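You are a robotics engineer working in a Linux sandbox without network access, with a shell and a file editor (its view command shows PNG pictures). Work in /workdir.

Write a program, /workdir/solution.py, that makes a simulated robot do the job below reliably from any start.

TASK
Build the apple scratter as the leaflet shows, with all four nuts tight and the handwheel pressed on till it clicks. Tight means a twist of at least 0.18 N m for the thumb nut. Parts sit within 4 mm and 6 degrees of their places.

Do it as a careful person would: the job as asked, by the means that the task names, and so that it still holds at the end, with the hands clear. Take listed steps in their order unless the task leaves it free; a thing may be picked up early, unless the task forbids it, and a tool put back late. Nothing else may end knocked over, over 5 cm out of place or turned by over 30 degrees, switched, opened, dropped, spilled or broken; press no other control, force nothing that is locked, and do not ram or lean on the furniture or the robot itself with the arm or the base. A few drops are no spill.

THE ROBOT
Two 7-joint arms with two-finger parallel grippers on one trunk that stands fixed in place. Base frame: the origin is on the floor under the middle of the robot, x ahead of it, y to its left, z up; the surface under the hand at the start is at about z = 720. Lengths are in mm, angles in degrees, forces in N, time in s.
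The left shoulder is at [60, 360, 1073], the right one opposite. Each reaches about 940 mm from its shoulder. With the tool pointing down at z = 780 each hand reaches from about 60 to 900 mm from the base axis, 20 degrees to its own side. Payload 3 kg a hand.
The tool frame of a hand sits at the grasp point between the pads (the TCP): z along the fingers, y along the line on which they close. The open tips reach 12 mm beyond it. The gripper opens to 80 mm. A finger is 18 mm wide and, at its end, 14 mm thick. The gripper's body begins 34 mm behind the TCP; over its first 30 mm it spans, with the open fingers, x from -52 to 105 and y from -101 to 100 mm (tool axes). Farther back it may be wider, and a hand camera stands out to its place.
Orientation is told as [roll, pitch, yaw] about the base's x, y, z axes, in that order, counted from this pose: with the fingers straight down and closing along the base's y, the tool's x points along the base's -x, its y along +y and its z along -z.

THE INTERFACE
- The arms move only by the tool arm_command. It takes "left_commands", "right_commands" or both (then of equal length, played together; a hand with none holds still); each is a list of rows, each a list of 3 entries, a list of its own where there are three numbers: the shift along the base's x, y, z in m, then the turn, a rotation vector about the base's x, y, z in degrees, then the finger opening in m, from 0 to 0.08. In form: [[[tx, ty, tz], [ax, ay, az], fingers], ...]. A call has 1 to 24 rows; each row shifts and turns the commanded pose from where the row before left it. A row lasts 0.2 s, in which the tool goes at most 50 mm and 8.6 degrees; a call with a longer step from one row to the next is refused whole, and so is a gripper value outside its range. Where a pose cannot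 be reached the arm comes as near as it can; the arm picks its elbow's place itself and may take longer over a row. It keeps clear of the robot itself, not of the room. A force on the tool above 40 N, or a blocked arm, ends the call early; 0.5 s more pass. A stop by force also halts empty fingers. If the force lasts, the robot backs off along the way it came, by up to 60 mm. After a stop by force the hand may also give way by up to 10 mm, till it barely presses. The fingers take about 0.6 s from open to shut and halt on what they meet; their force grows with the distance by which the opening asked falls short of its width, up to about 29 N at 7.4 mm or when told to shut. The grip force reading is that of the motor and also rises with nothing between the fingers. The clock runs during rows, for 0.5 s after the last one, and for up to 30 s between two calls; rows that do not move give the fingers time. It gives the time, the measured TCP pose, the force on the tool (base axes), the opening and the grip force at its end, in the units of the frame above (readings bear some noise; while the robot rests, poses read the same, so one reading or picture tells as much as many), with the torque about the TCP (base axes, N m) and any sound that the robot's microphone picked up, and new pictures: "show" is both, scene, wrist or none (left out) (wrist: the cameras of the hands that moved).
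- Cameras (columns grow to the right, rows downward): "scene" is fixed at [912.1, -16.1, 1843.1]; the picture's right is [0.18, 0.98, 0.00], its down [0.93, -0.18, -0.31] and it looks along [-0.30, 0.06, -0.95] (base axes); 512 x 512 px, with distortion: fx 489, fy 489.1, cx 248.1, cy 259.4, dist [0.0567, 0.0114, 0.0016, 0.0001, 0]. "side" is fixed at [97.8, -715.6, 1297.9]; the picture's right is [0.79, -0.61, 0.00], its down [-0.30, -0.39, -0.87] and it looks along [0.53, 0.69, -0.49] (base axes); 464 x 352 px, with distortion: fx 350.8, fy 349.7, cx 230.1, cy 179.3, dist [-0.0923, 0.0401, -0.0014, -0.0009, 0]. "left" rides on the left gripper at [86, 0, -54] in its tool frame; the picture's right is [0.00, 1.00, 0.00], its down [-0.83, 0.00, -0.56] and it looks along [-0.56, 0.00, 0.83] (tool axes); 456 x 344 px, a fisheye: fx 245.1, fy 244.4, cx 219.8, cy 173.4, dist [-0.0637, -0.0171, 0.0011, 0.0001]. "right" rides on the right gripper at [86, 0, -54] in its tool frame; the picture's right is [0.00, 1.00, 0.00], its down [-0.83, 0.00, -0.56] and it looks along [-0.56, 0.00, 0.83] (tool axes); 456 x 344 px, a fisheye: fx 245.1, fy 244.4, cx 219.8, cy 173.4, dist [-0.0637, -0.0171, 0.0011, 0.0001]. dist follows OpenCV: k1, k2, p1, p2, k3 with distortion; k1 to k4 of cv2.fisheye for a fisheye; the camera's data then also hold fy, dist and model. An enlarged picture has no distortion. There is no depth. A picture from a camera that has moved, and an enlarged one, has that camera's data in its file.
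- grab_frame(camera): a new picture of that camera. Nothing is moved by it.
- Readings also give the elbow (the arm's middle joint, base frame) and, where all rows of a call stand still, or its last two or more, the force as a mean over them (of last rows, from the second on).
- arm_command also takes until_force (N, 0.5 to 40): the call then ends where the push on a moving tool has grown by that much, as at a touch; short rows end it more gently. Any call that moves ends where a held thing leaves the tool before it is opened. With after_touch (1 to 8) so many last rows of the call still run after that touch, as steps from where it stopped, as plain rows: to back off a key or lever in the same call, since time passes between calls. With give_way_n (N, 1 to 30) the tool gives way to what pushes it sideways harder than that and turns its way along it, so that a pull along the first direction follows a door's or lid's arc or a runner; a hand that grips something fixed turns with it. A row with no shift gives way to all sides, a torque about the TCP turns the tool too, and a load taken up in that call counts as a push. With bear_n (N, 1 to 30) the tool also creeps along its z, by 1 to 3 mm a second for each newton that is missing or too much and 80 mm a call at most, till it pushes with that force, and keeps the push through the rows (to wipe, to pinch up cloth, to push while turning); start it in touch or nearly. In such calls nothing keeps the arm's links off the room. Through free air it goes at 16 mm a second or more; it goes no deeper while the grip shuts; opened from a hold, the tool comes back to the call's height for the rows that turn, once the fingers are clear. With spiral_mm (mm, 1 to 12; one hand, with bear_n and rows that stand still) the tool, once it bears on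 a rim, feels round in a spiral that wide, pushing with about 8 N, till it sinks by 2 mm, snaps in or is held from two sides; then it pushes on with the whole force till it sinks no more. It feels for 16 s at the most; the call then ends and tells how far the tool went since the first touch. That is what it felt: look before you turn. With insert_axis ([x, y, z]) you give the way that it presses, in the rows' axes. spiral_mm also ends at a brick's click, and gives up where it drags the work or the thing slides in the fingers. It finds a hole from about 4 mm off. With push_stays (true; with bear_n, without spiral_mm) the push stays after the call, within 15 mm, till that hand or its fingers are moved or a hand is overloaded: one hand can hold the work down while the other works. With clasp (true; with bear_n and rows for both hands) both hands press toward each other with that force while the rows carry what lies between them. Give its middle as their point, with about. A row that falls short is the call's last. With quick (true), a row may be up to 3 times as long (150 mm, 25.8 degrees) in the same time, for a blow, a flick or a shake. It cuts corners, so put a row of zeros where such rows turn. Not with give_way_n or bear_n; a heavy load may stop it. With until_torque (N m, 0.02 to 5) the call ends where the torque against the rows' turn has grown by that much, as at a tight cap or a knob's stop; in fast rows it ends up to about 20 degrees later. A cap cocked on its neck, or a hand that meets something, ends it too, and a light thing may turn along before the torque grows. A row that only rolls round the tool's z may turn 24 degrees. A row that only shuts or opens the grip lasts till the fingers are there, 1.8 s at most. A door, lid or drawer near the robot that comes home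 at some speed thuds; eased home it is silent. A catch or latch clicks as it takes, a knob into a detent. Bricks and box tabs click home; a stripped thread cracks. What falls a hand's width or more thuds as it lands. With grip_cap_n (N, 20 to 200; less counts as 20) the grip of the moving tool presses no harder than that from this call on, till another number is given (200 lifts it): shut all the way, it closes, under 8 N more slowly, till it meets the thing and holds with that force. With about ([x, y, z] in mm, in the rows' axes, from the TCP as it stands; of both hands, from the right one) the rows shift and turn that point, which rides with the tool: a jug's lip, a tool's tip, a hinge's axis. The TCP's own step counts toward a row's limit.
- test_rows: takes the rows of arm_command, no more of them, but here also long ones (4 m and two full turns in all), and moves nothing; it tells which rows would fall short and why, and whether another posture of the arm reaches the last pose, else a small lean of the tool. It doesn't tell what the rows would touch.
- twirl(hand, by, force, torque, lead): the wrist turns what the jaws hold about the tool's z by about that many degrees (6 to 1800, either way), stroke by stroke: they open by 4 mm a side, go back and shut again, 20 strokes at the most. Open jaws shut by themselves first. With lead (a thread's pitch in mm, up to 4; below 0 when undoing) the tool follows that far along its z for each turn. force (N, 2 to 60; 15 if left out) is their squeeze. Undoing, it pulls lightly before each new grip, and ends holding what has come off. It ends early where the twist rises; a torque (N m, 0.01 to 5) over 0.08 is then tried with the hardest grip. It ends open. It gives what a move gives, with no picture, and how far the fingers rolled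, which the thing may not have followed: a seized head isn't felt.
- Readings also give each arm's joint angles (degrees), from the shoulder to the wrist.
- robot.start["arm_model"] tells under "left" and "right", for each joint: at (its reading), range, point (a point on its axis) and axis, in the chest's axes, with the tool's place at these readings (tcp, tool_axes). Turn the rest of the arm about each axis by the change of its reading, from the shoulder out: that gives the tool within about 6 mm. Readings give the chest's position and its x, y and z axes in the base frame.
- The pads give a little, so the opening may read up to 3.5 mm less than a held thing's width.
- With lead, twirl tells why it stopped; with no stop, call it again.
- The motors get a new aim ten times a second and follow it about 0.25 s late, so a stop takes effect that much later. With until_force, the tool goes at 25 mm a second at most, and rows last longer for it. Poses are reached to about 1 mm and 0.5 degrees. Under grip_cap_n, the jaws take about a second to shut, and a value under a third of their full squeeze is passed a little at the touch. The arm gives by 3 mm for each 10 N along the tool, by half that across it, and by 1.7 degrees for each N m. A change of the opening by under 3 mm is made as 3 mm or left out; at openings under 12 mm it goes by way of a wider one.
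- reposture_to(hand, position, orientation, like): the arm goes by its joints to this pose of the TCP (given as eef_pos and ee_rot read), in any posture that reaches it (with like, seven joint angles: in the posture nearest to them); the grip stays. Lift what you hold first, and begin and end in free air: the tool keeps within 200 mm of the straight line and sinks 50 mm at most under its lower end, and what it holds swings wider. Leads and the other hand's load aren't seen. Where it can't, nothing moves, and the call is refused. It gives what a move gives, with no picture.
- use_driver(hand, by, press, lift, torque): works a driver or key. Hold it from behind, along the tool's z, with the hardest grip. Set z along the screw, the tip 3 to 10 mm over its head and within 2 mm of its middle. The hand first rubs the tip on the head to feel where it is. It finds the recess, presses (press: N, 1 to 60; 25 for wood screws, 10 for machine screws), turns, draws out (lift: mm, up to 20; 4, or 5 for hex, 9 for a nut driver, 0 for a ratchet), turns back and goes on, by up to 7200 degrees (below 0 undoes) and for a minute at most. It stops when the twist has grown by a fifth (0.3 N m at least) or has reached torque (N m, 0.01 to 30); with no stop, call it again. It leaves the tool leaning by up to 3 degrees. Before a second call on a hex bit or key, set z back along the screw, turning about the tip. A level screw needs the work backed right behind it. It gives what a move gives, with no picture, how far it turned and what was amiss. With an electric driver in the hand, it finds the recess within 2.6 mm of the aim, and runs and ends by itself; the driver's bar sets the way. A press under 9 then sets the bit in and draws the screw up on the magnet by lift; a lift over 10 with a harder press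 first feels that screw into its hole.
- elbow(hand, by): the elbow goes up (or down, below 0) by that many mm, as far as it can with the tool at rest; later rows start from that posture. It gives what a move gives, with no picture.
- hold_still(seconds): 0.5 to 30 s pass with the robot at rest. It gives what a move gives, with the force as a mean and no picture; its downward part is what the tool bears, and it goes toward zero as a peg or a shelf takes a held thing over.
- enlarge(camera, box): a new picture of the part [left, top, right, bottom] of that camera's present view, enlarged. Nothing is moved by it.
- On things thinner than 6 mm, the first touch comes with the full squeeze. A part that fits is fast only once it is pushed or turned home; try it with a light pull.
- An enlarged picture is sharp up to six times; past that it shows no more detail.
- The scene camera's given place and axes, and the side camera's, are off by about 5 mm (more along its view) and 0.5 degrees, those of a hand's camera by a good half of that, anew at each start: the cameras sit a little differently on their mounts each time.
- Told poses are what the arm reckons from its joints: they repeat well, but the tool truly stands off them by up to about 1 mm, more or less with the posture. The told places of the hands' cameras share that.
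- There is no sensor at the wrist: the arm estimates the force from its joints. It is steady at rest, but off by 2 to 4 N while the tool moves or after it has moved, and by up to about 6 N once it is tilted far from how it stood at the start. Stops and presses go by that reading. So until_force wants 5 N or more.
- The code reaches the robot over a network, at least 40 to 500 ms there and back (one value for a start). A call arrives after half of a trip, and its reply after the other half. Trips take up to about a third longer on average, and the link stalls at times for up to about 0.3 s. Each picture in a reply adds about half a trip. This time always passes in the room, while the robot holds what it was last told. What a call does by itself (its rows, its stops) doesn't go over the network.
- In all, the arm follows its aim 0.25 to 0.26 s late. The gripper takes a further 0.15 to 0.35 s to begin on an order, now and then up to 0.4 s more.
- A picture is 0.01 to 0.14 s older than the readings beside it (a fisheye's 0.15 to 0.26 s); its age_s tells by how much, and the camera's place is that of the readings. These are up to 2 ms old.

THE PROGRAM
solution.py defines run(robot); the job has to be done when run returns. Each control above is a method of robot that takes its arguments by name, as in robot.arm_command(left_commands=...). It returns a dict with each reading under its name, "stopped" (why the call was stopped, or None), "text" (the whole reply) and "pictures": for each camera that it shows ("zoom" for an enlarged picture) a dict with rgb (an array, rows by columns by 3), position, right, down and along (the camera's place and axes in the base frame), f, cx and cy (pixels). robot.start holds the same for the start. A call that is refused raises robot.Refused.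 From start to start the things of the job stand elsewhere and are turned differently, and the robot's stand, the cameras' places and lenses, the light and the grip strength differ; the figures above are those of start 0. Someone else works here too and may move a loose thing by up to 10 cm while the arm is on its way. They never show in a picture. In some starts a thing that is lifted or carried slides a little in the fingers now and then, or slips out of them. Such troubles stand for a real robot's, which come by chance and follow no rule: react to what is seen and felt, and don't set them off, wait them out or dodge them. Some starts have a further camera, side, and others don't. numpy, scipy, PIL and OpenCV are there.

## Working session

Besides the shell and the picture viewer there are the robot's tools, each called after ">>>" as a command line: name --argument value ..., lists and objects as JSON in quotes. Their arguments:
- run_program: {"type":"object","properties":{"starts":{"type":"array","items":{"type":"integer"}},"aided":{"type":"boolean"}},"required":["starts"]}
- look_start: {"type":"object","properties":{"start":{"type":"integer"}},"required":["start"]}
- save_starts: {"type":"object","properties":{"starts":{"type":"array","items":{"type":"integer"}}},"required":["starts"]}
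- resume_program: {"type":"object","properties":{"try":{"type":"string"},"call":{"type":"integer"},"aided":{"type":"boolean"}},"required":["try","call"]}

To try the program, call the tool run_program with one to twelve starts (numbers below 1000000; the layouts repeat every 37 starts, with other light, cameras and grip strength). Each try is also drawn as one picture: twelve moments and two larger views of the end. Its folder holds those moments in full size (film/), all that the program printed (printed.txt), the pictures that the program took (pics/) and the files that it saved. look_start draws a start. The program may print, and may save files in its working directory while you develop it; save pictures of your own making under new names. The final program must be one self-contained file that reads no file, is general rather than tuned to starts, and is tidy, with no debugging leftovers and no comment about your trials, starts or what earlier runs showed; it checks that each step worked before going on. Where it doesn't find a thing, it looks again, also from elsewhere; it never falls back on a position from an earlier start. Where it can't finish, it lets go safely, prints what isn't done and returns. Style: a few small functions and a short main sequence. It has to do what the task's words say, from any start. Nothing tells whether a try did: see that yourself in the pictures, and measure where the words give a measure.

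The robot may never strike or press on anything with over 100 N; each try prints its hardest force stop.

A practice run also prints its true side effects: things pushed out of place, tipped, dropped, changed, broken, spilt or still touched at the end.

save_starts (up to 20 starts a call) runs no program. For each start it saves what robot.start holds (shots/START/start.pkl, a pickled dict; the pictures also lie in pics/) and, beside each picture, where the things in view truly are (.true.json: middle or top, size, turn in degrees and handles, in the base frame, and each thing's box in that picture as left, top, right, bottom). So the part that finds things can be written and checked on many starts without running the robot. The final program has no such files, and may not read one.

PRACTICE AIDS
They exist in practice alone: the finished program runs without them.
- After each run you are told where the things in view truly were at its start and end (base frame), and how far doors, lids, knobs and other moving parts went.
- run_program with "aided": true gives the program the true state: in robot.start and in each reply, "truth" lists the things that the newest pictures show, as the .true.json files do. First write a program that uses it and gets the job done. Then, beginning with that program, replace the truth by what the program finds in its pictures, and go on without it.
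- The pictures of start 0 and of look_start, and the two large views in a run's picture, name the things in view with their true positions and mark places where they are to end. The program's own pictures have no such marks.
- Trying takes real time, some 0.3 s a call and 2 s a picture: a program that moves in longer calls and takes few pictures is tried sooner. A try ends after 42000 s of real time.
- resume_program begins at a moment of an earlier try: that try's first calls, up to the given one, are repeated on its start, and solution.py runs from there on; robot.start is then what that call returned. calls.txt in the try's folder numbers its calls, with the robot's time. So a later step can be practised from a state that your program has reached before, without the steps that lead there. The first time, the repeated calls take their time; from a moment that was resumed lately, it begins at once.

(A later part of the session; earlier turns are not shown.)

```bash
cd /workdir; cat dev/g_plan.py
```

```text
# ---------------------------------------------------------------- planning

# The leaflet's steps, and the parts' places on the base, whose name plate is at -y.
STEPS = ('dish', 'cheek', 'cheek', 'bush', 'bush', 'board', 'board', 'drum', 'rail', 'rail', 'hopper',
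         'nut', 'nut', 'nut', 'nut', 'wheel')
SEATS = dict(dish=[pose(z=15)], cheek=[pose(60, 0, 20), pose(-60, 0, 20, yaw=180)],
             bush=[pose(x, 0, 94) for x in (60, -60)], board=[pose(0, y, 60) for y in (38, -38)], drum=[pose(z=113)],
             rail=[pose(x, 0, 120) for x in (60, -60)], hopper=[pose(z=142)],
             nut=[pose(x, y, 150, yaw=-90 * np.sign(y)) for x, y in RODS], wheel=[pose(89.5, 0, 113, pitch=90)])
SYMMETRIES = dict(dish=HALF_TURNS, cheek=[pose()], bush=HALF_TURNS, board=HALF_TURNS, rail=HALF_TURNS, nut=ALL_ROUND,
                  drum=[pose(roll=roll) for roll in (0, 10, -10, 20, -20)], hopper=HALF_TURNS, wheel=[pose()])
SEAT_TURNS = {**SYMMETRIES, 'nut': [pose(yaw=yaw) for yaw in range(-30, 31, 15)], 'wheel': ALL_ROUND}

Move = collections.namedtuple('Move', 'score arm part hold tool goal seat', defaults=[None] * 4)


class Hold(collections.namedtuple('Hold', 'place yaw narrow width lean aside cant extra creep rest turn worth',
                                  defaults=(0, 0, 0, 0, 0, np.eye(4), 0, 1))):
    """A way to hold a part that lies in the pose rest.

    A lean turns the tool about the fingers' line; above zero it raises the camera. The hand may be aside and canted
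    when it shuts, since the fingers then draw the part to their middle. It creeps along its x before it shuts, and
    turns the part about the fingers' line before it lays it down. Extra and worth make a hold a later choice.
    """

    def pose(self):
        lean, (x, y, z) = np.radians(self.lean), self.place
        if self.cant:
            z = max(z, 13.5 + (self.opening / 2 + 14) * np.radians(abs(self.cant)))
        over = pose(x, y, z + 12 * np.cos(lean) + 9 * abs(np.sin(lean)) - 12, yaw=self.yaw)
        return inv(self.rest) @ over @ pose(np.clip(0.3 * self.lean, -6, 6), pitch=self.lean) @ DOWN

    def grasp(self):
        return self.pose @ pose(y=self.aside, roll=self.cant)

    @property
    def opening(self):
        return min(80, self.narrow + 2 * abs(self.aside))

    @property
    def cost(self):
        return self.extra + abs(self.lean) / 40 + abs(self.aside) / 48 + abs(self.cant) / 16

    def varied(self, yaw, lean, aside, cant):
        most = 4.5 if self.aside else 9
        return self._replace(yaw=self.yaw + yaw, lean=np.clip(self.lean + lean, -28, 48),
                             aside=np.clip(self.aside + aside, -24, 24) * bool(self.aside),
                             cant=np.clip(self.cant + cant, -most, most))


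def holds(places, yaws, opening, width, leans=(0,), slacks=((0, 0),), **more):
    return [Hold(place, yaw, opening, width, lean, *slack, **more)
            for place, yaw, lean, slack in itertools.product(places, yaws, leans, slacks)]


def righting(kind, angles, place, width, length):
    """Holds that tip a small lying part most of the way over, and holds that only move it to where that can be done."""
    rest, leans = lying(kind, *angles), (0, 20, -20, 35)
    turn, ends = min(75, tilt(rest) - 15), [(0, y, place[2]) for y in (0, 6, -6)]
    return ([Hold(place, yaw, width + 12, width, lean, extra=-3, rest=rest, turn=turn)
             for yaw, lean in ((0, -27), (180, 48))]
            + holds([place], [0, 180], width + 12, width, leans, CANTS, worth=1 / 5, rest=rest)
            + holds(ends, [90, -90], length + 12, length, leans, worth=1 / 6, rest=rest))


def upending(kind, angles, place, opening, width, leans=(0,), creep=0):
    """Holds that stand a long lying part on either of its ends; the place is told in the part's own axes."""
    rests = [pose(yaw=yaw) @ lying(kind, *angles) for yaw in (0, 180)]
    return [Hold((-place[0], carry(rest, (0, 0, place[1]))[1], place[2]), 0, opening, width, lean,
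                 creep=creep, rest=rest, turn=90) for rest in rests for lean in leans]


def on_end(kind, angles, height, yaw, width):
    """Holds from above on a long part that stands on either of its ends."""
    return [hold for sign in (1, -1) for hold in holds([(0, 0, height)], [yaw, yaw + 180], width + 14, width,
                                                       rest=lying(kind, *np.multiply(sign, angles)))]


# Holds by which a part can go into the scratter, and further ones by which it can be moved on the table.
FITTING = dict(dish=holds([(-41.2, -22, 25)], [90], 24, 3) + holds([(-41.2, 22, 25)], [-90], 24, 3)
               + holds([(0, -61.2, 25)], [0, 180], 24, 3, extra=0.5),
               cheek=holds([(0, -23, 88)], [90], 30, 20) + holds([(0, 23, 88)], [-90], 30, 20),
               bush=holds([(0, 0, 23)], [90], 38, 26),
               board=holds([(0, 0, 70)], [0], 22, 8) + holds([(25, 0, 70)], [180], 22, 8, extra=5)
               + holds([(0, 0, 75)], [0], 13, 8, extra=5),
               drum=holds([(103, 0, 0)], [0], 30, 9.8, creep=5.3),
               rail=holds([(0, -56, 15)], [90], 32, 20) + holds([(0, -56, 15)], [-90], 32, 20, extra=1),
               hopper=holds([(0, 0, 50)], [0], 80, 77.5), nut=holds([(0, 0, 22)], [0], 38, 26.4),
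               wheel=holds([(0, 0, 25)], [0, 20, -20, 40, -40], 40, 26))
LEANS = (0, 10, -10, 20, -20, 30, 40)
CANTS, ASIDES = [(0, 0), (0, 8), (0, -8)], list(itertools.product((24, -24), (0, 4, -4)))
ON_CRANK = lying('wheel', 180, -21.5, 180)
FETCHING = dict(dish=holds([(-41.2, y, 25) for y in (-22, 0, 22)], [90, -90], 24, 3, LEANS[:5])
                + holds([(0, -61.2, 25)], [0, 180], 24, 3, LEANS[:5]),
                cheek=holds([(0, -23, 88), (0, 23, 88)], [90, -90], 30, 20, LEANS[:5])
                + holds([(0, -60, 88), (0, 60, 88)], [90, -90], 30, 20, LEANS[:5], worth=1 / 3)
                + on_end('cheek', (90, 0), 178, 90, 20)
                + upending('cheek', (-90, -90), (0, 39.25, 19), 80, 78.5)
                + upending('cheek', (-90, 90), (0, 39.25, 19), 80, 78.5),
                bush=holds([(0, 0, 23)], [90], 38, 26, LEANS, CANTS)
                + holds([(0, 0, 19)], [90], 38, 26, LEANS, ASIDES, extra=1)
                + holds([(0, 0, 23)], [0], 44, 32, LEANS, CANTS, extra=1)
                + righting('bush', (0, -90), (-1, 0, 19), 32, 26) + righting('bush', (90, 0, -90), (-1, 0, 22), 26, 26)
                + righting('bush', (180, 0, -90), (0, 0, 17), 26, 32),
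                board=upending('board', (90, 0), (60.5, 29.5, 14), 72, 59, creep=-4)
                + holds([(x, 0, 77) for x in (0, 35, -35)], [0], 26, 8, LEANS, CANTS + [(0, 16), (0, -16)], worth=1 / 3)
                + on_end('board', (0, 90), 95, 0, 8),
                drum=holds([(x, 0, 5) for x in (0, 25, -25)], [0, 180], 72, 56, LEANS, extra=2),
                rail=[hold for y, extra in ((0, 0), (-45, 0.5), (-64, 1.5))
                      for hold in holds([(0, y, 15)], [90, -90], 32, 20, LEANS, CANTS + ASIDES, extra=extra)]
                + [hold for y in (50, 30, 72) for hold in upending('rail', (-90, -90), (y, 11, 15), 34, 22, (0, -20))]
                + on_end('rail', (90, 0), 178, 90, 20),
                hopper=FITTING['hopper'] + holds([(0, -35, 50)], [0, 180], 24, 5.2, LEANS[:5], extra=2),
                nut=holds([(0, 0, 21)], [0], 38, 26.4, LEANS, CANTS)
                + holds([(0, 0, 25)], [0], 38, 26.4, LEANS, CANTS, extra=1)
                + holds([(0, 0, 18)], [0], 38, 26.4, LEANS, ASIDES, extra=1)
                + righting('nut', (0, -90), (-4, 0, 15.5), 26.4, 22)
                + righting('nut', (0, -67), (-4, 0, 16.5), 26.4, 24)
                + righting('nut', (0, 180), (0, 0, 15.5), 26.4, 26.4),
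                wheel=holds([(0, 0, 25)], range(0, 360, 20), 40, 26, LEANS)
                + holds([carry(ON_CRANK, (26, 0, 2))], [0, 180], 16, 7.4, rest=ON_CRANK))
ENOUGH, AMPLE = 2.0, 12.0
SPOTS = np.array(list(itertools.product(range(340, 740, 20), range(-520, 521, 20))), float)


def from_line(points, a, b):
    share = np.clip((points - a) @ (b - a) / ((b - a) @ (b - a) + 1e-9), 0, 1)
    return np.linalg.norm(points - a - share[:, None] * (b - a), axis=1)


def approach(tool):
    """The direction from which the hand comes to a part: from above, but a level hand from behind."""
    return EZ if tool[2, 2] < -0.5 else unit(-tool[:3, 2] * [1, 1, 0])


def freedom(arm, tool, posture=None):
    """How far the arm is from the ends of its reach and its joints, the other arm and the walls, as a clearance."""
    wrist, _, _, (*_, swivel, bend, twist) = posture or arm.posture(tool)
    way = approach(tool)
    behind, level = wrist + 75 * way, 1 - way[2]
    spans = [np.linalg.norm(point - arm.shoulder) for point in (wrist, behind)]
    apart = np.linalg.norm(behind[:2] - arm.shoulder[:2] * (1, -1))
    return min((719 - max(spans)) / (2 + 4 * level), (min(spans) - 222) / (3 + 4 * level), (135 - abs(swivel)) / 3,
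               (2 * abs(bend) + 45 - abs(swivel)) / 3, 3.5 + abs(bend) / 8, (119 - twist) / 2, (twist + 209) / 2,
               (arm.side * tool[1, 3] + 260) / 6, (apart - 290) / 3, (SIDEWAYS + 60 - abs(behind[1])) / 3, AMPLE)


def limbs(tool, posture):
    """The ends and the radius of the flange, the wrist and the forearm."""
    knuckle = posture.wrist + 80 * posture.inward
    return (*carry(tool, [(0, 0, -150), (0, 0, -245)]), 48), (posture.wrist, knuckle, 60), (knuckle, posture.elbow, 50)


def room(arm, tool, opening, points, wanted=-np.inf):
    """The least clearance of hand and wrist from the points and the table, at the tool's pose and on the way there."""
    posture, way = arm.posture(tool), approach(tool)
    *tips, body = (carry(tool @ at, shape.corners)[:, 2].min() - TABLE for shape, at in gripper(opening))
    least = min(freedom(arm, tool, posture), body - 4, AMPLE * min(tips))
    if least < max(wanted, 0):
        return least if least >= 0 else least - AMPLE
    for (a, b, radius), back in itertools.product(limbs(tool, posture), (0,) if way[2] else (0, 75)):
        low = min(a[2], b[2])
        gaps = from_line(points[points[:, 2] > low - radius - AMPLE] - back * way, a, b)
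        least = min(least, gaps.min(initial=low - TABLE) - radius)
    points = points[np.abs(points - tool[:3, 3]).max(1) < 240]
    for back in (0, 20, 45, 80) if least >= wanted else ():
        local = carry(inv(tool), points - back * way)
        local = local[((local > [-70, -115, -150]) & (local < [125, 115, 25])).all(1)]
        for shape, at in gripper(opening) if len(local) else ():
            clearance = shape.distance(carry(inv(at), local)).min()
            least = min(least, clearance if clearance > 0 else clearance - AMPLE / 2)
    return least


def roomiest(arm, grasp, opening, where, turns, points, wanted=-np.inf):
    """The score and the pose of the turn that leaves most room; of equals, the one with the easiest posture."""
    best = -np.inf, where
    for turn in turns:
        tool = where @ turn @ grasp
        near = np.linalg.norm(tool[:3, 3] - 207 * tool[:3, 2] - arm.shoulder) < 812 and tool[2, 2] < 0.3
        if near or best[0] == wanted == -np.inf:
            way = approach(tool)
            strain = abs(arm.posture(tool).joints[6] + 20) / 600 + tilt(turn) / 10 + (1 - way[2]) * (1 - tool[2, 0]) * 3
            strain += 4 * sum(np.abs(as_step(inv(tool) @ failed)).max() < 8 for failed in arm.failed)
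            score = room(arm, tool, opening, points, max(wanted, best[0]) + strain) - strain
            best = max(best, (score, where @ turn), key=lambda option: option[0])
    return best


class Bench:
    """What stands where: the base, the (kind, pose on the base) built onto it, the loose parts and the fixtures."""

    def __init__(self, base, built=(), loose=(), fixed=()):
        self.base, self.built, self.loose, self.fixed = base, list(built), list(loose), list(fixed)
        self.thread = None  # how far the last nut has yet to go, till it is tight
        self.mishap, self.in_vain = base[:2, 3], []

    def doubt(self, place):
        """A lost part is less likely far from the last mishap, and where it was looked for in vain."""
        misses = sum(np.linalg.norm(place - other) < 25 for other in self.in_vain)
        return min(0.25, np.linalg.norm(place - self.mishap) / 1200) + 0.2 * misses

    def copy(self):
        return Bench(self.base, self.built, self.loose, self.fixed)

    def things(self, but=None):
        built = [Part(kind, self.base @ at) for kind, at in [('base', np.eye(4))] + self.built]
        return built + self.fixed + [part for part in self.loose if part is not but]

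    def bodies(self, but=None):
        return [part.body for part in self.things(but)]

    def around(self):
        """The bodies that may hide the scratter."""
        return [part.body for part in self.fixed + self.loose]

    def scratter(self, spread=(2, 2, 0.7, 0.05, 0.05, 1)):
        return Item([(SHAPES[kind], at) for kind, at in [('base', np.eye(4))] + self.built], self.base, spread)

    def stand(self, where):
        self.base = pose(*where[:2, 3], np.clip(where[2, 3], TABLE - 1.5, TABLE + 1.5), yaw=heading(where))

    def free_seats(self, kind):
        taken = [at[:3, 3] for other, at in self.built if other == kind]
        return [seat for seat in SEATS[kind] if not any(np.linalg.norm(seat[:3, 3] - t) < 20 for t in taken)]

    def missing(self):
        """The kinds of the parts that are still to be fitted and whose place is not known."""
        wanted = collections.Counter(STEPS[len(self.built):])
        return list((wanted - collections.Counter(part.kind for part in self.loose)).elements())

    def way(self, kind):
        """The direction from which such a part goes into its seat."""
        return self.base[:3, 0] if kind == 'wheel' else EZ


def by_score(move):
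    return move.score


def take(arm, part, hold, points, wanted=-np.inf, turns=None):
    """The best way to take the part up by this hold, as a move without a goal."""
    turns = turns or SYMMETRIES[part.kind]
    score, turned = roomiest(arm, hold.grasp, hold.opening, part.pose, turns, points, wanted + hold.cost)
    if score - hold.cost > wanted:
        own = carry(inv(hold.grasp), part.shape.skin)
        between = hold.aside and (np.abs(carry(inv(turned @ hold.grasp), points)) < (14, 40, 14)).all(1).any()
        if between or min(shape.distance(carry(inv(at), own)).min() for shape, at in gripper(hold.opening)) < -1.5:
            score = -np.inf
    score -= hold.cost
    return Move(min(score, score * hold.worth), arm, part, hold, turned @ hold.grasp)


def put(move, where, turns, points):
    """The score and the pose of the best way to leave the part of the move there."""
    return roomiest(move.arm, move.hold.pose, min(80, move.hold.width + 12), where, turns, points)


def best_fitting(arms, bench, parts):
    """The move with most room that takes one of the parts to a free seat; of equals, the shortest."""
    best, rank = None, -np.inf
    for part in parts:
        points = cloud(bench.things(but=part))
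        moves = [take(arm, part, hold, points) for arm in arms for hold in FITTING[part.kind]]
        for move, seat in itertools.product(sorted(moves, key=by_score, reverse=True), bench.free_seats(part.kind)):
            if best is None or move.score + 0.1 * (move.score + AMPLE) > rank:
                score, goal = put(move, bench.base @ seat, SEAT_TURNS[part.kind], points)
                least = min(score, move.score)
                worth = least + 0.1 * (score + move.score) - np.linalg.norm((goal - part.pose)[:2, 3]) / 200
                if best is None or worth > rank:
                    best, rank = move._replace(score=least, goal=goal, seat=inv(bench.base) @ goal), worth
    return best


def eased(move, points):
    """The move with its hold varied at random, as far as that gains room."""
    turn = inv(move.part.pose) @ move.tool @ inv(move.hold.grasp)
    sizes = np.array([10 * (move.part.kind == 'nut' and abs(move.part.pose[2, 2]) > 0.9), 6, 8, 3])
    for step in np.random.default_rng(0).normal(size=(200, 4)) * np.geomspace(sizes + 1e-6, sizes / 10 + 1e-6, 200):
        move = max(move, take(move.arm, move.part, move.hold.varied(*step), points, move.score, [turn]), key=by_score)
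    return move


def best_fetching(arms, bench, part):
    """The way with most room to take the part up by any hold."""
    points, best = cloud(bench.things(but=part)), {}
    level = max(hold.rest[2, :3] @ part.pose[2, :3] for hold in FETCHING[part.kind])
    for hold, arm in itertools.product(sorted(FETCHING[part.kind], key=lambda hold: hold.cost), arms):
        top = max([move.score for move in best.values()], default=-np.inf)
        if top < AMPLE - 2 - hold.cost and hold.rest[2, :3] @ part.pose[2, :3] > max(0.4, level - 0.05):
            family = arm, bool(hold.aside), hold.lean < 0, hold.turn
            known = best.get(family, Move(-2 * AMPLE, None, part))
            best[family] = max(known, take(arm, part, hold, points, top if top > ENOUGH else known.score), key=by_score)
    moves = sorted(best.values(), key=by_score, reverse=True) + [Move(-np.inf, None, part)]
    if moves[0].score < ENOUGH and part.kind in ('nut', 'bush', 'rail'):
        moves += [eased(move, points) for move in [move for move in moves if move.arm and not move.hold.turn][:4]]
    return max(moves, key=by_score)


def free_spots(bench, part, lay):
    """Poses on the table for the part, laid like that; those well clear of everything and near the scratter first."""
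    tree, low = cKDTree(cloud(bench.things(but=part))[:, :2]), carry(lay, part.shape.skin)[:, :2]
    footprint = low[np.unique((low / 20).round(), axis=0, return_index=True)[1]]
    yaws = np.arange(0, 360, 45)
    prints = np.array([SPOTS[:, None] + footprint @ pose(yaw=-yaw)[:2, :2] for yaw in yaws])
    gaps = tree.query(prints)[0].min(2)
    worth = np.minimum(gaps, 100) - 0.1 * np.linalg.norm(SPOTS - bench.base[:2, 3], axis=1)
    worth[(gaps < 25) | (prints[..., 0].min(2) < 315) | (np.abs(prints[..., 1]).max(2) > 560)] = -np.inf
    while worth.max() > -np.inf:
        turn, spot = np.unravel_index(worth.argmax(), worth.shape)
        yield pose(*SPOTS[spot], TABLE, yaw=yaws[turn]) @ lay
        worth[turn, np.linalg.norm(SPOTS - SPOTS[spot], axis=1) < 70] = -np.inf


def prospect(arms, bench, part):
    """How much room there is to fit the part, or else to turn it further upright."""
    score = best_fitting(arms, bench, [part]).score + 3
    if score > 0 or tilt(part.pose) < 45:
        return score
    move = best_fetching(arms, bench, part)
    return move.score - ENOUGH if move.hold and move.hold.turn else score


def laid_out(arms, bench, move, later):
    """How well the part can be laid down where it is easy to go on with, and the move with that goal."""
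    part, hold, then = move.part, move.hold, later.copy()
    then.loose.remove(part)
    points, best = cloud(bench.things(but=part)), (-np.inf, move)
    for spot in itertools.islice(free_spots(bench, part, lowered(part.shape, pose(pitch=hold.turn) @ hold.rest)), 240):
        score, goal = put(move, spot, [np.eye(4)], points)
        if score > max(best[0] + 0.3, 0):
            score = min(score, prospect(arms, then, Part(part.kind, settled(part.shape, goal))))
            best = max(best, (score, move._replace(goal=goal)), key=lambda option: option[0])
        if best[0] > AMPLE / 2:
            break
    return best


def touches(part):
    """Low places on the part's top on which the shut fingertips can press."""
    corners = carry(part.pose, part.shape.corners)
    lines = [np.arange(low, high, 3) for low, high in zip(corners.min(0), corners.max(0))]
    grid = np.stack(np.meshgrid(*lines, indexing='ij'), -1)
    inside = np.array([part.shape.distance(carry(inv(part.pose), plane.reshape(-1, 3))) < 0 for plane in grid])
    tops = np.float32((inside.reshape(grid.shape[:3]) * lines[2]).max(2)) + 1.5
    firm = (tops > TABLE) & (tops < lines[2][0] + 35) & (cv2.dilate(tops, np.ones((9, 9))) < tops + 10)
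    depth = cv2.distanceTransform(np.pad(np.uint8(firm), 1), cv2.DIST_L2, 3)[1:-1, 1:-1]
    points = np.dstack([grid[:, :, 0, :2], tops])[firm][np.argsort(-depth[firm])]
    return thinned(points, np.clip(0.35 * part.shape.size, 8, 40))


def clear_shifts(arms, bench, part):
    """Shifts that take the part clear of its neighbours and of the table's edge, and within easy reach; best first."""
    points, footprint = cloud(bench.things(but=part)), thinned(cloud([part]), 6)[:, :2]
    tree, tall = cKDTree(points[:, :2]), cKDTree(points[points[:, 2] > TABLE + 45, :2])

    def plight(shift):
        x, y = footprint.mean(0) + shift[:2]
        reach = min(np.linalg.norm((x, y) - arm.shoulder[:2]) for arm in arms)
        gap = tree.query(footprint + shift[:2])[0].min()
        crowding = 45 - gap, 20 * (gap < 4), (130 - tall.query((x, y))[0]) / 2
        return np.clip([*crowding, reach - 770, 390 - x, abs(y) - 500], 0, None).sum()

    def scraping(shift):
        return sum((8 - tree.query(footprint + share * shift[:2])[0]).clip(0).mean() for share in np.linspace(0, 1, 9))

    shifts = [length * turn[:3, 0] for length in (45, 75, 110, 155, 200, 250) for turn in ALL_ROUND]
    shifts = [shift for shift in shifts if plight(shift) < plight(0 * EZ) - 10]
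    smooth, tight = ([shift for shift in shifts if scraping(shift) <= k * scraping(0 * EZ)] for k in (0.7, 2))
    return sorted(smooth or tight, key=lambda shift: plight(shift) + 5 * scraping(shift) + np.linalg.norm(shift) / 8)


def best_drag(arms, bench, part):
    """A move without a hold: the fingertips press on the part and draw it over the table."""
    shifts = clear_shifts(arms, bench, part)[:10]
    points, own, moves = cloud(bench.things(but=part)), cloud([part]), []
    for place, lean, arm in itertools.product(touches(part) if shifts else (), (0, 15, 30, 42), arms):
        tips = pose(pitch=lean) @ DOWN @ pose(9 * bool(lean), 0, -12)
        in_way = np.vstack([points, own[own[:, 2] > place[2] + 14]])
        score, at = roomiest(arm, tips, 0, pose(*place), ALL_ROUND, in_way, 0)
        moves.append(Move(score, arm, part, None, at @ tips))
    best = Move(-np.inf, None, part)
    for rank, shift in enumerate(shifts):
        for move in sorted(moves, key=by_score, reverse=True)[:40]:
            ahead, aside = carry(pose(yaw=-angle(EX, shift, EZ)), move.tool[:3, 3] - own.mean(0))[:2]
            on_way = [room(move.arm, pose(*k * shift) @ move.tool, 0, points) for k in (0.35, 0.7, 1)]
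            score = min(move.score, 6, *on_way)
            score -= (abs(aside) + max(0, -ahead)) / 25 + rank / 4 + (1 + move.tool[2, 2]) * 4
            best = max(best, move._replace(score=score, goal=pose(*shift) @ part.pose), key=by_score)
    return best


def awkward(arms, bench):
    """The moves that will lack room in their turn or whose part lies on another, each with the bench of that time."""
    bench, first = bench.copy(), STEPS[len(bench.built)]
    for kind in STEPS[len(bench.built):]:
        move = best_fitting(arms, bench, [part for part in bench.loose if part.kind == kind])
        if move:
            if move.score < ENOUGH:
                yield move, bench.copy()
            elif kind != first and kind not in STANDS and cloud([move.part])[:, 2].min() > TABLE + 2.5:
                yield move._replace(score=0), bench.copy()
            bench.loose.remove(move.part)
            bench.built.append((kind, move.seat))


def way_out(arms, bench, kind):
    """Frees a part that no hold gets at: lays a neighbour aside, or drags the part itself; else it is sought afresh."""
    parts = [part for part in bench.loose if part.kind == kind]
    for part, other in itertools.product(parts, bench.loose):
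        apart = np.linalg.norm((other.pose - part.pose)[:2, 3]) - part.shape.size - other.shape.size
        if other is not part and apart < 120:
            cleared, move = bench.copy(), best_fetching(arms, bench, other)
            cleared.loose.remove(other)
            if move.score > 0 and any(best(arms, cleared, part).score > 0 for best in (best_fetching, best_drag)):
                barred = Bench(bench.base, bench.built, bench.loose, bench.fixed + [Part(other.kind, other.pose)])
                score, move = laid_out(arms, barred, move, bench)
                if score > 0:
                    return move
    for part in parts:
        move = best_drag(arms, bench, part)
        if move.score > -AMPLE / 2:
            return move
    for arm in arms:
        arm.failed.clear()
    bench.loose = [part for part in bench.loose if part not in parts]
    raise Trouble(f'no way to take a {kind} to its place')


def next_move(arms, bench):
    """Lays out or draws in a part that lies awkwardly, if this is a good time for it; else fits the next part."""
    fetches = [(best_fetching(arms, bench, direct.part), direct, later) for direct, later in awkward(arms, bench)]
    for move, direct, later in sorted(fetches, key=lambda entry: -entry[0].score):
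        if move.score < ENOUGH and move.score < best_fetching(arms, later, move.part).score - 0.5 > -AMPLE / 2:
            continue
        if move.score < 0.5 and move.part.shape.size > 30:
            drag = best_drag(arms, bench, move.part)
            if max(move.score, drag.score, 0) < min(ENOUGH, best_drag(arms, later, move.part).score - 0.5):
                continue
            if drag.score > max(move.score, direct.score, 0):
                return drag
        if move.score > max(direct.score, -AMPLE / 2):
            score, move = laid_out(arms, bench, move, later)
            if score > max(direct.score + 3, 0):
                return move
    kind = STEPS[len(bench.built)]
    move = best_fitting(arms, bench, [part for part in bench.loose if part.kind == kind])
    return move if move and move.score > -AMPLE / 2 else way_out(arms, bench, kind)
```

```bash
cd /workdir; cat dev/xlog.py dev/xres.py; ls runs/049_start137 | head -50; cat /tmp/ed.py
```

```text
import pickle, time, sys, traceback
import warnings; warnings.simplefilter('ignore')
np.set_printoptions(suppress=True,precision=2,linewidth=220)
_log=open('log.txt','w',buffering=1); _S=dict(n=0,calls=0,t=0,link=None,arms=None,bench=None)
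def log(*a): print(f'[{_S["calls"]} {_S["t"]:.0f}s]',*a,file=_log)
def show(m): return '(%.1f %.1f %.1f | %.1f %.1f %.1f)'%(*m[:3,3],*Rotation.from_matrix(m[:3,:3]).as_euler('xyz',degrees=True))
def draw(view,items,others=(),label=''):
    im=(255*(view.rgb[:,:,::-1]/255)**.75).astype(np.uint8).copy()
    for e in gather([view],items,others,2):
        w=e.nearest(np.zeros(e.count),max(0.4,e.pixel))[1]
        for q,k in zip(view.project(e.points),w):
            cv2.circle(im,(int(q[0]*16),int(q[1]*16)),12,(255,255,0) if k>.4 else (255,0,255),-1,cv2.LINE_AA,4)
    cv2.putText(im,label,(3,14),0,.45,(0,255,255))
    return im
_call=Link.call
def _logged(self,name,**a):
    try: r=_call(self,name,**a)
    except self.robot.Refused as e: log('REFUSED',name,str(e)[:200]); raise
    _S['calls']+=1; _S['t']=r.get('time_s',_S['t'])
    if 'bear_n' in a: h='left' if 'left_commands' in a else 'right'; log('      BEAR',r.get(h+'_eef_pos'),r.get(h+'_force'),' '.join(l for l in r['text'].split('\n') if 'first touch' in l or 'spiral' in l)[:260])
    if name not in('enlarge','test_rows') and (r.get('stopped') or r.get('heard')):
        h='left' if 'left_commands' in a or a.get('hand')=='left' else 'right'
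        log('     ',name,'in',[f.name for f in traceback.extract_stack()[-5:-1] if f.name not in('send','go','w')][-2:],'STOP',str(r.get('stopped'))[:160],'heard',r.get('heard'),'F',r.get(h+'_force'),'T',r.get(h+'_ft_torque'),'at',r.get(h+'_eef_pos'))
    if name=='test_rows' and 'every row' not in r['text']: log('      test_rows',r['text'][:200])
    return r
Link.call=_logged
_refine=refine
def refine(views,items,others=(),mounts=(),rounds=(1.0,0.5)):
    before=[i.pose.copy() for i in items]
    _refine(views,items,others,mounts,rounds)
    f=sys._getframe(1); who=f.f_code.co_name
    if who in('fit_turned','best_fit','judged','fit_tumbled'): return
    if who=='feel':
        L=f.f_locals
        if (L['x'],L['z'])!=SLIDES[-1][0]: return
        items=[L['item'] if L['item'].match>L['best'].match+L['margin'] else L['best']]; before=[L['tool']]; who+=' gap %.1f'%L['arm'].read('finger_gap')
    if who=='sight': before=[single(f.f_locals['part'].kind,f.f_locals['part'].pose,FLAT).pose]
    if who=='size_up': who='aim'; before=[f.f_locals['bench'].base,before[-1]]
    _S['n']+=1
    log(f'   #{_S["n"]} {who}',*[f'{as_step(inv(b)@i.pose)} m={i.match:.2f}/{i.seen:.2f}' for b,i in zip(before,items)],*[as_step(m.pose) for m in mounts])
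    if len(views)==1: cv2.imwrite(f'd{_S["n"]:03d}.jpg',draw(views[0],items[-1:] if who.startswith('feel') else items,others,f'{_S["n"]} {who}'),[1,88])
def _wrap(name,before=None,after=None):
    real=globals()[name]
    def w(*a,**k):
        if before: before(*a,**k)
        try: r=real(*a,**k)
        except Trouble as e:
            if not getattr(e,'seen',0): e.seen=1; log('TROUBLE in',name,e); _state()
            raise
        if after: after(r,*a,**k)
        return r
    globals()[name]=w
def _state():
    b,arms=_S['bench'],_S['arms']
    if b: pickle.dump(dict(base=b.base,built=b.built,thread=b.thread,loose=[(p.kind,p.pose) for p in b.loose],fixed=[(p.kind,p.pose) for p in b.fixed],mounts=[a.mount_error.pose for a in arms],shifts=[a.shifts for a in arms],openings=[a.opening for a in arms]),open(f'state_{_S["calls"]}.pkl','wb'))
def _co(arms,bench,m):
    _S.update(arms=arms,bench=bench); _state()
    if m.hold is None: return log(f'DRAG {m.part.kind} {m.arm.name} score {m.score:.1f} from {show(m.part.pose)} tool {show(m.tool@DOWN)} to {show(m.goal)}')
    log(f'{"FIT" if m.seat is not None else "STAGE"} {m.part.kind} {m.arm.name} score {m.score:.1f} from {show(m.part.pose)} tool {show(m.tool@DOWN)} open {m.hold.opening:.0f} l{m.hold.lean:.0f} o{m.hold.aside:.0f} c{m.hold.cant:.0f} t{m.hold.turn} to {show(m.goal)}')
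_wrap('carry_out',_co)
_wrap('tighten',lambda arms,b:(_state(),log('TIGHTEN',b.built[-1][1][:2,3],[window(a,b,b.built[-1][1]) for a in arms])))
_wrap('nut_height',after=lambda r,*a:log('      height %.2f'%r))
_wrap('off_seat',after=lambda r,arm,b,seat:log('      off seat',as_step(inv(b.base@seat)@arm.tool@arm.load.grip),'F',arm.read('force')))
_wrap('close_in',after=lambda r,arms,d:log('      close_in',d,[round(float(np.dot(a.read('force'),a.way)),1) for a in arms]))
def _fl(b):
    _S['bench']=b; log('FOUND',b.missing(),'built',len(b.built),'base',show(b.base),' '.join(f'{p.kind}({p.pose[0,3]:.0f},{p.pose[1,3]:.0f},{heading(p.pose):.0f})' for p in b.loose+b.fixed))
def _keep(views): return [dict(picture={**v.lens,'rgb':np.uint8(v.rgb)},mount=v.mount_error.pose,own=[w for _,w in v.own],shares=v.shares and len(views)<4 and {k:np.uint8(255*s) for k,s in v.shares.items()}) for v in views]
_wrap('first_survey',lambda arms:_S.update(arms=arms),after=lambda r,arms:_fl(r))
_wrap('survey',after=lambda r,arms,b,k:_fl(b))
def _gs(r,b,kind,views):
    _S['bench']=b; _state(); log('GUESSES',kind,' '.join(f'{g.score:.2f}({g.place[0,3]:.0f},{g.place[1,3]:.0f},{g.place[2,3]-TABLE:.0f},{tilt(g.look.rest):.0f})' for g in r[:7]))
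    pickle.dump(_keep(views),open(f'views_{_S["calls"]}.pkl','wb'))
_wrap('guesses',after=_gs)
def _bf(r,b,kind,gs,views):
    log('BEST',kind,show(r.where),'m=%.2f/%.2f'%(r.match,r.seen)); pickle.dump(_keep(views),open(f'close_{_S["calls"]}.pkl','wb'))
    ims=[cv2.resize(draw(v,[r],b.bodies(),kind),(340,340)) for v in views]; cv2.imwrite(f'best_{_S["calls"]}.jpg',np.hstack(ims))
_wrap('best_fit',after=_bf)
_st=Arm.straighten
def _st2(self):
    j=self.read('joint angles')[2]; t=self.tool; _st(self)
    if abs(j)>25 and t[2,3]<1000 or abs(self.read('joint angles')[2])>10 or self.off(t)>5: log('      drift %.0f -> %.0f'%(j,self.read('joint angles')[2]),'z %.0f'%t[2,3],np.round(self.read('joint angles')),self.posture(t).joints.round())
Arm.straighten=_st2
for _n in ('next_move','lay_down','park','travel','pick','drag'): _wrap(_n)
_run=run
def run(robot):
    t=time.process_time()
    try: _run(robot)
    except Exception as e: log('CRASH',traceback.format_exc()); print('CRASH',repr(e)[:100])
    log('END cpu %.0f'%(time.process_time()-t))


def resumed(robot):
    name=open('/tmp/res.txt').read().strip(); st=pickle.load(open(f'/workdir/runs/{name}.pkl','rb'))
    s0=pickle.load(open(f'/workdir/shots/{name.split("/")[0].split("start")[1]}/start.pkl','rb'))
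    class R:
        start={**s0,**{k:v for k,v in robot.start.items() if k!='pictures'}}
        def __getattr__(s,k): return getattr(robot,k)
    link=Link(R()); link.call('hold_still',seconds=0.5); arms=[Arm(link,n) for n in HANDS]
    for a,m,s,o in zip(arms,st['mounts'],st['shifts'],st['openings']): a.mount_error.pose,a.shifts,a.opening=m,s,o
    b=Bench(st['base'],st['built'],[Part(*p) for p in st['loose']],[Part(*p) for p in st['fixed']]); b.thread=st['thread']
    _S.update(arms=arms,bench=b); return arms,b
best_1366.jpg
best_1406.jpg
best_1446.jpg
best_1484.jpg
best_1521.jpg
best_1561.jpg
best_1601.jpg
best_1638.jpg
best_1673.jpg
best_1712.jpg
best_1748.jpg
best_1785.jpg
best_1822.jpg
best_1859.jpg
best_1896.jpg
best_212.jpg
best_583.jpg
best_599.jpg
best_813.jpg
calls.txt
close_1366.pkl
close_1406.pkl
close_1446.pkl
close_1484.pkl
close_1521.pkl
close_1561.pkl
close_1601.pkl
close_1638.pkl
close_1673.pkl
close_1712.pkl
close_1748.pkl
close_1785.pkl
close_1822.pkl
close_1859.pkl
close_1896.pkl
close_212.pkl
close_583.pkl
close_599.pkl
close_813.pkl
d002.jpg
d003.jpg
d004.jpg
d005.jpg
d006.jpg
d007.jpg
d008.jpg
d009.jpg
d010.jpg
d011.jpg
d012.jpg
def sub(f,a,b,n=1):
    f='/workdir/dev/'+f; s=open(f).read(); assert s.count(a)>=1,(f,a); open(f,'w').write(s.replace(a,b,n))
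```

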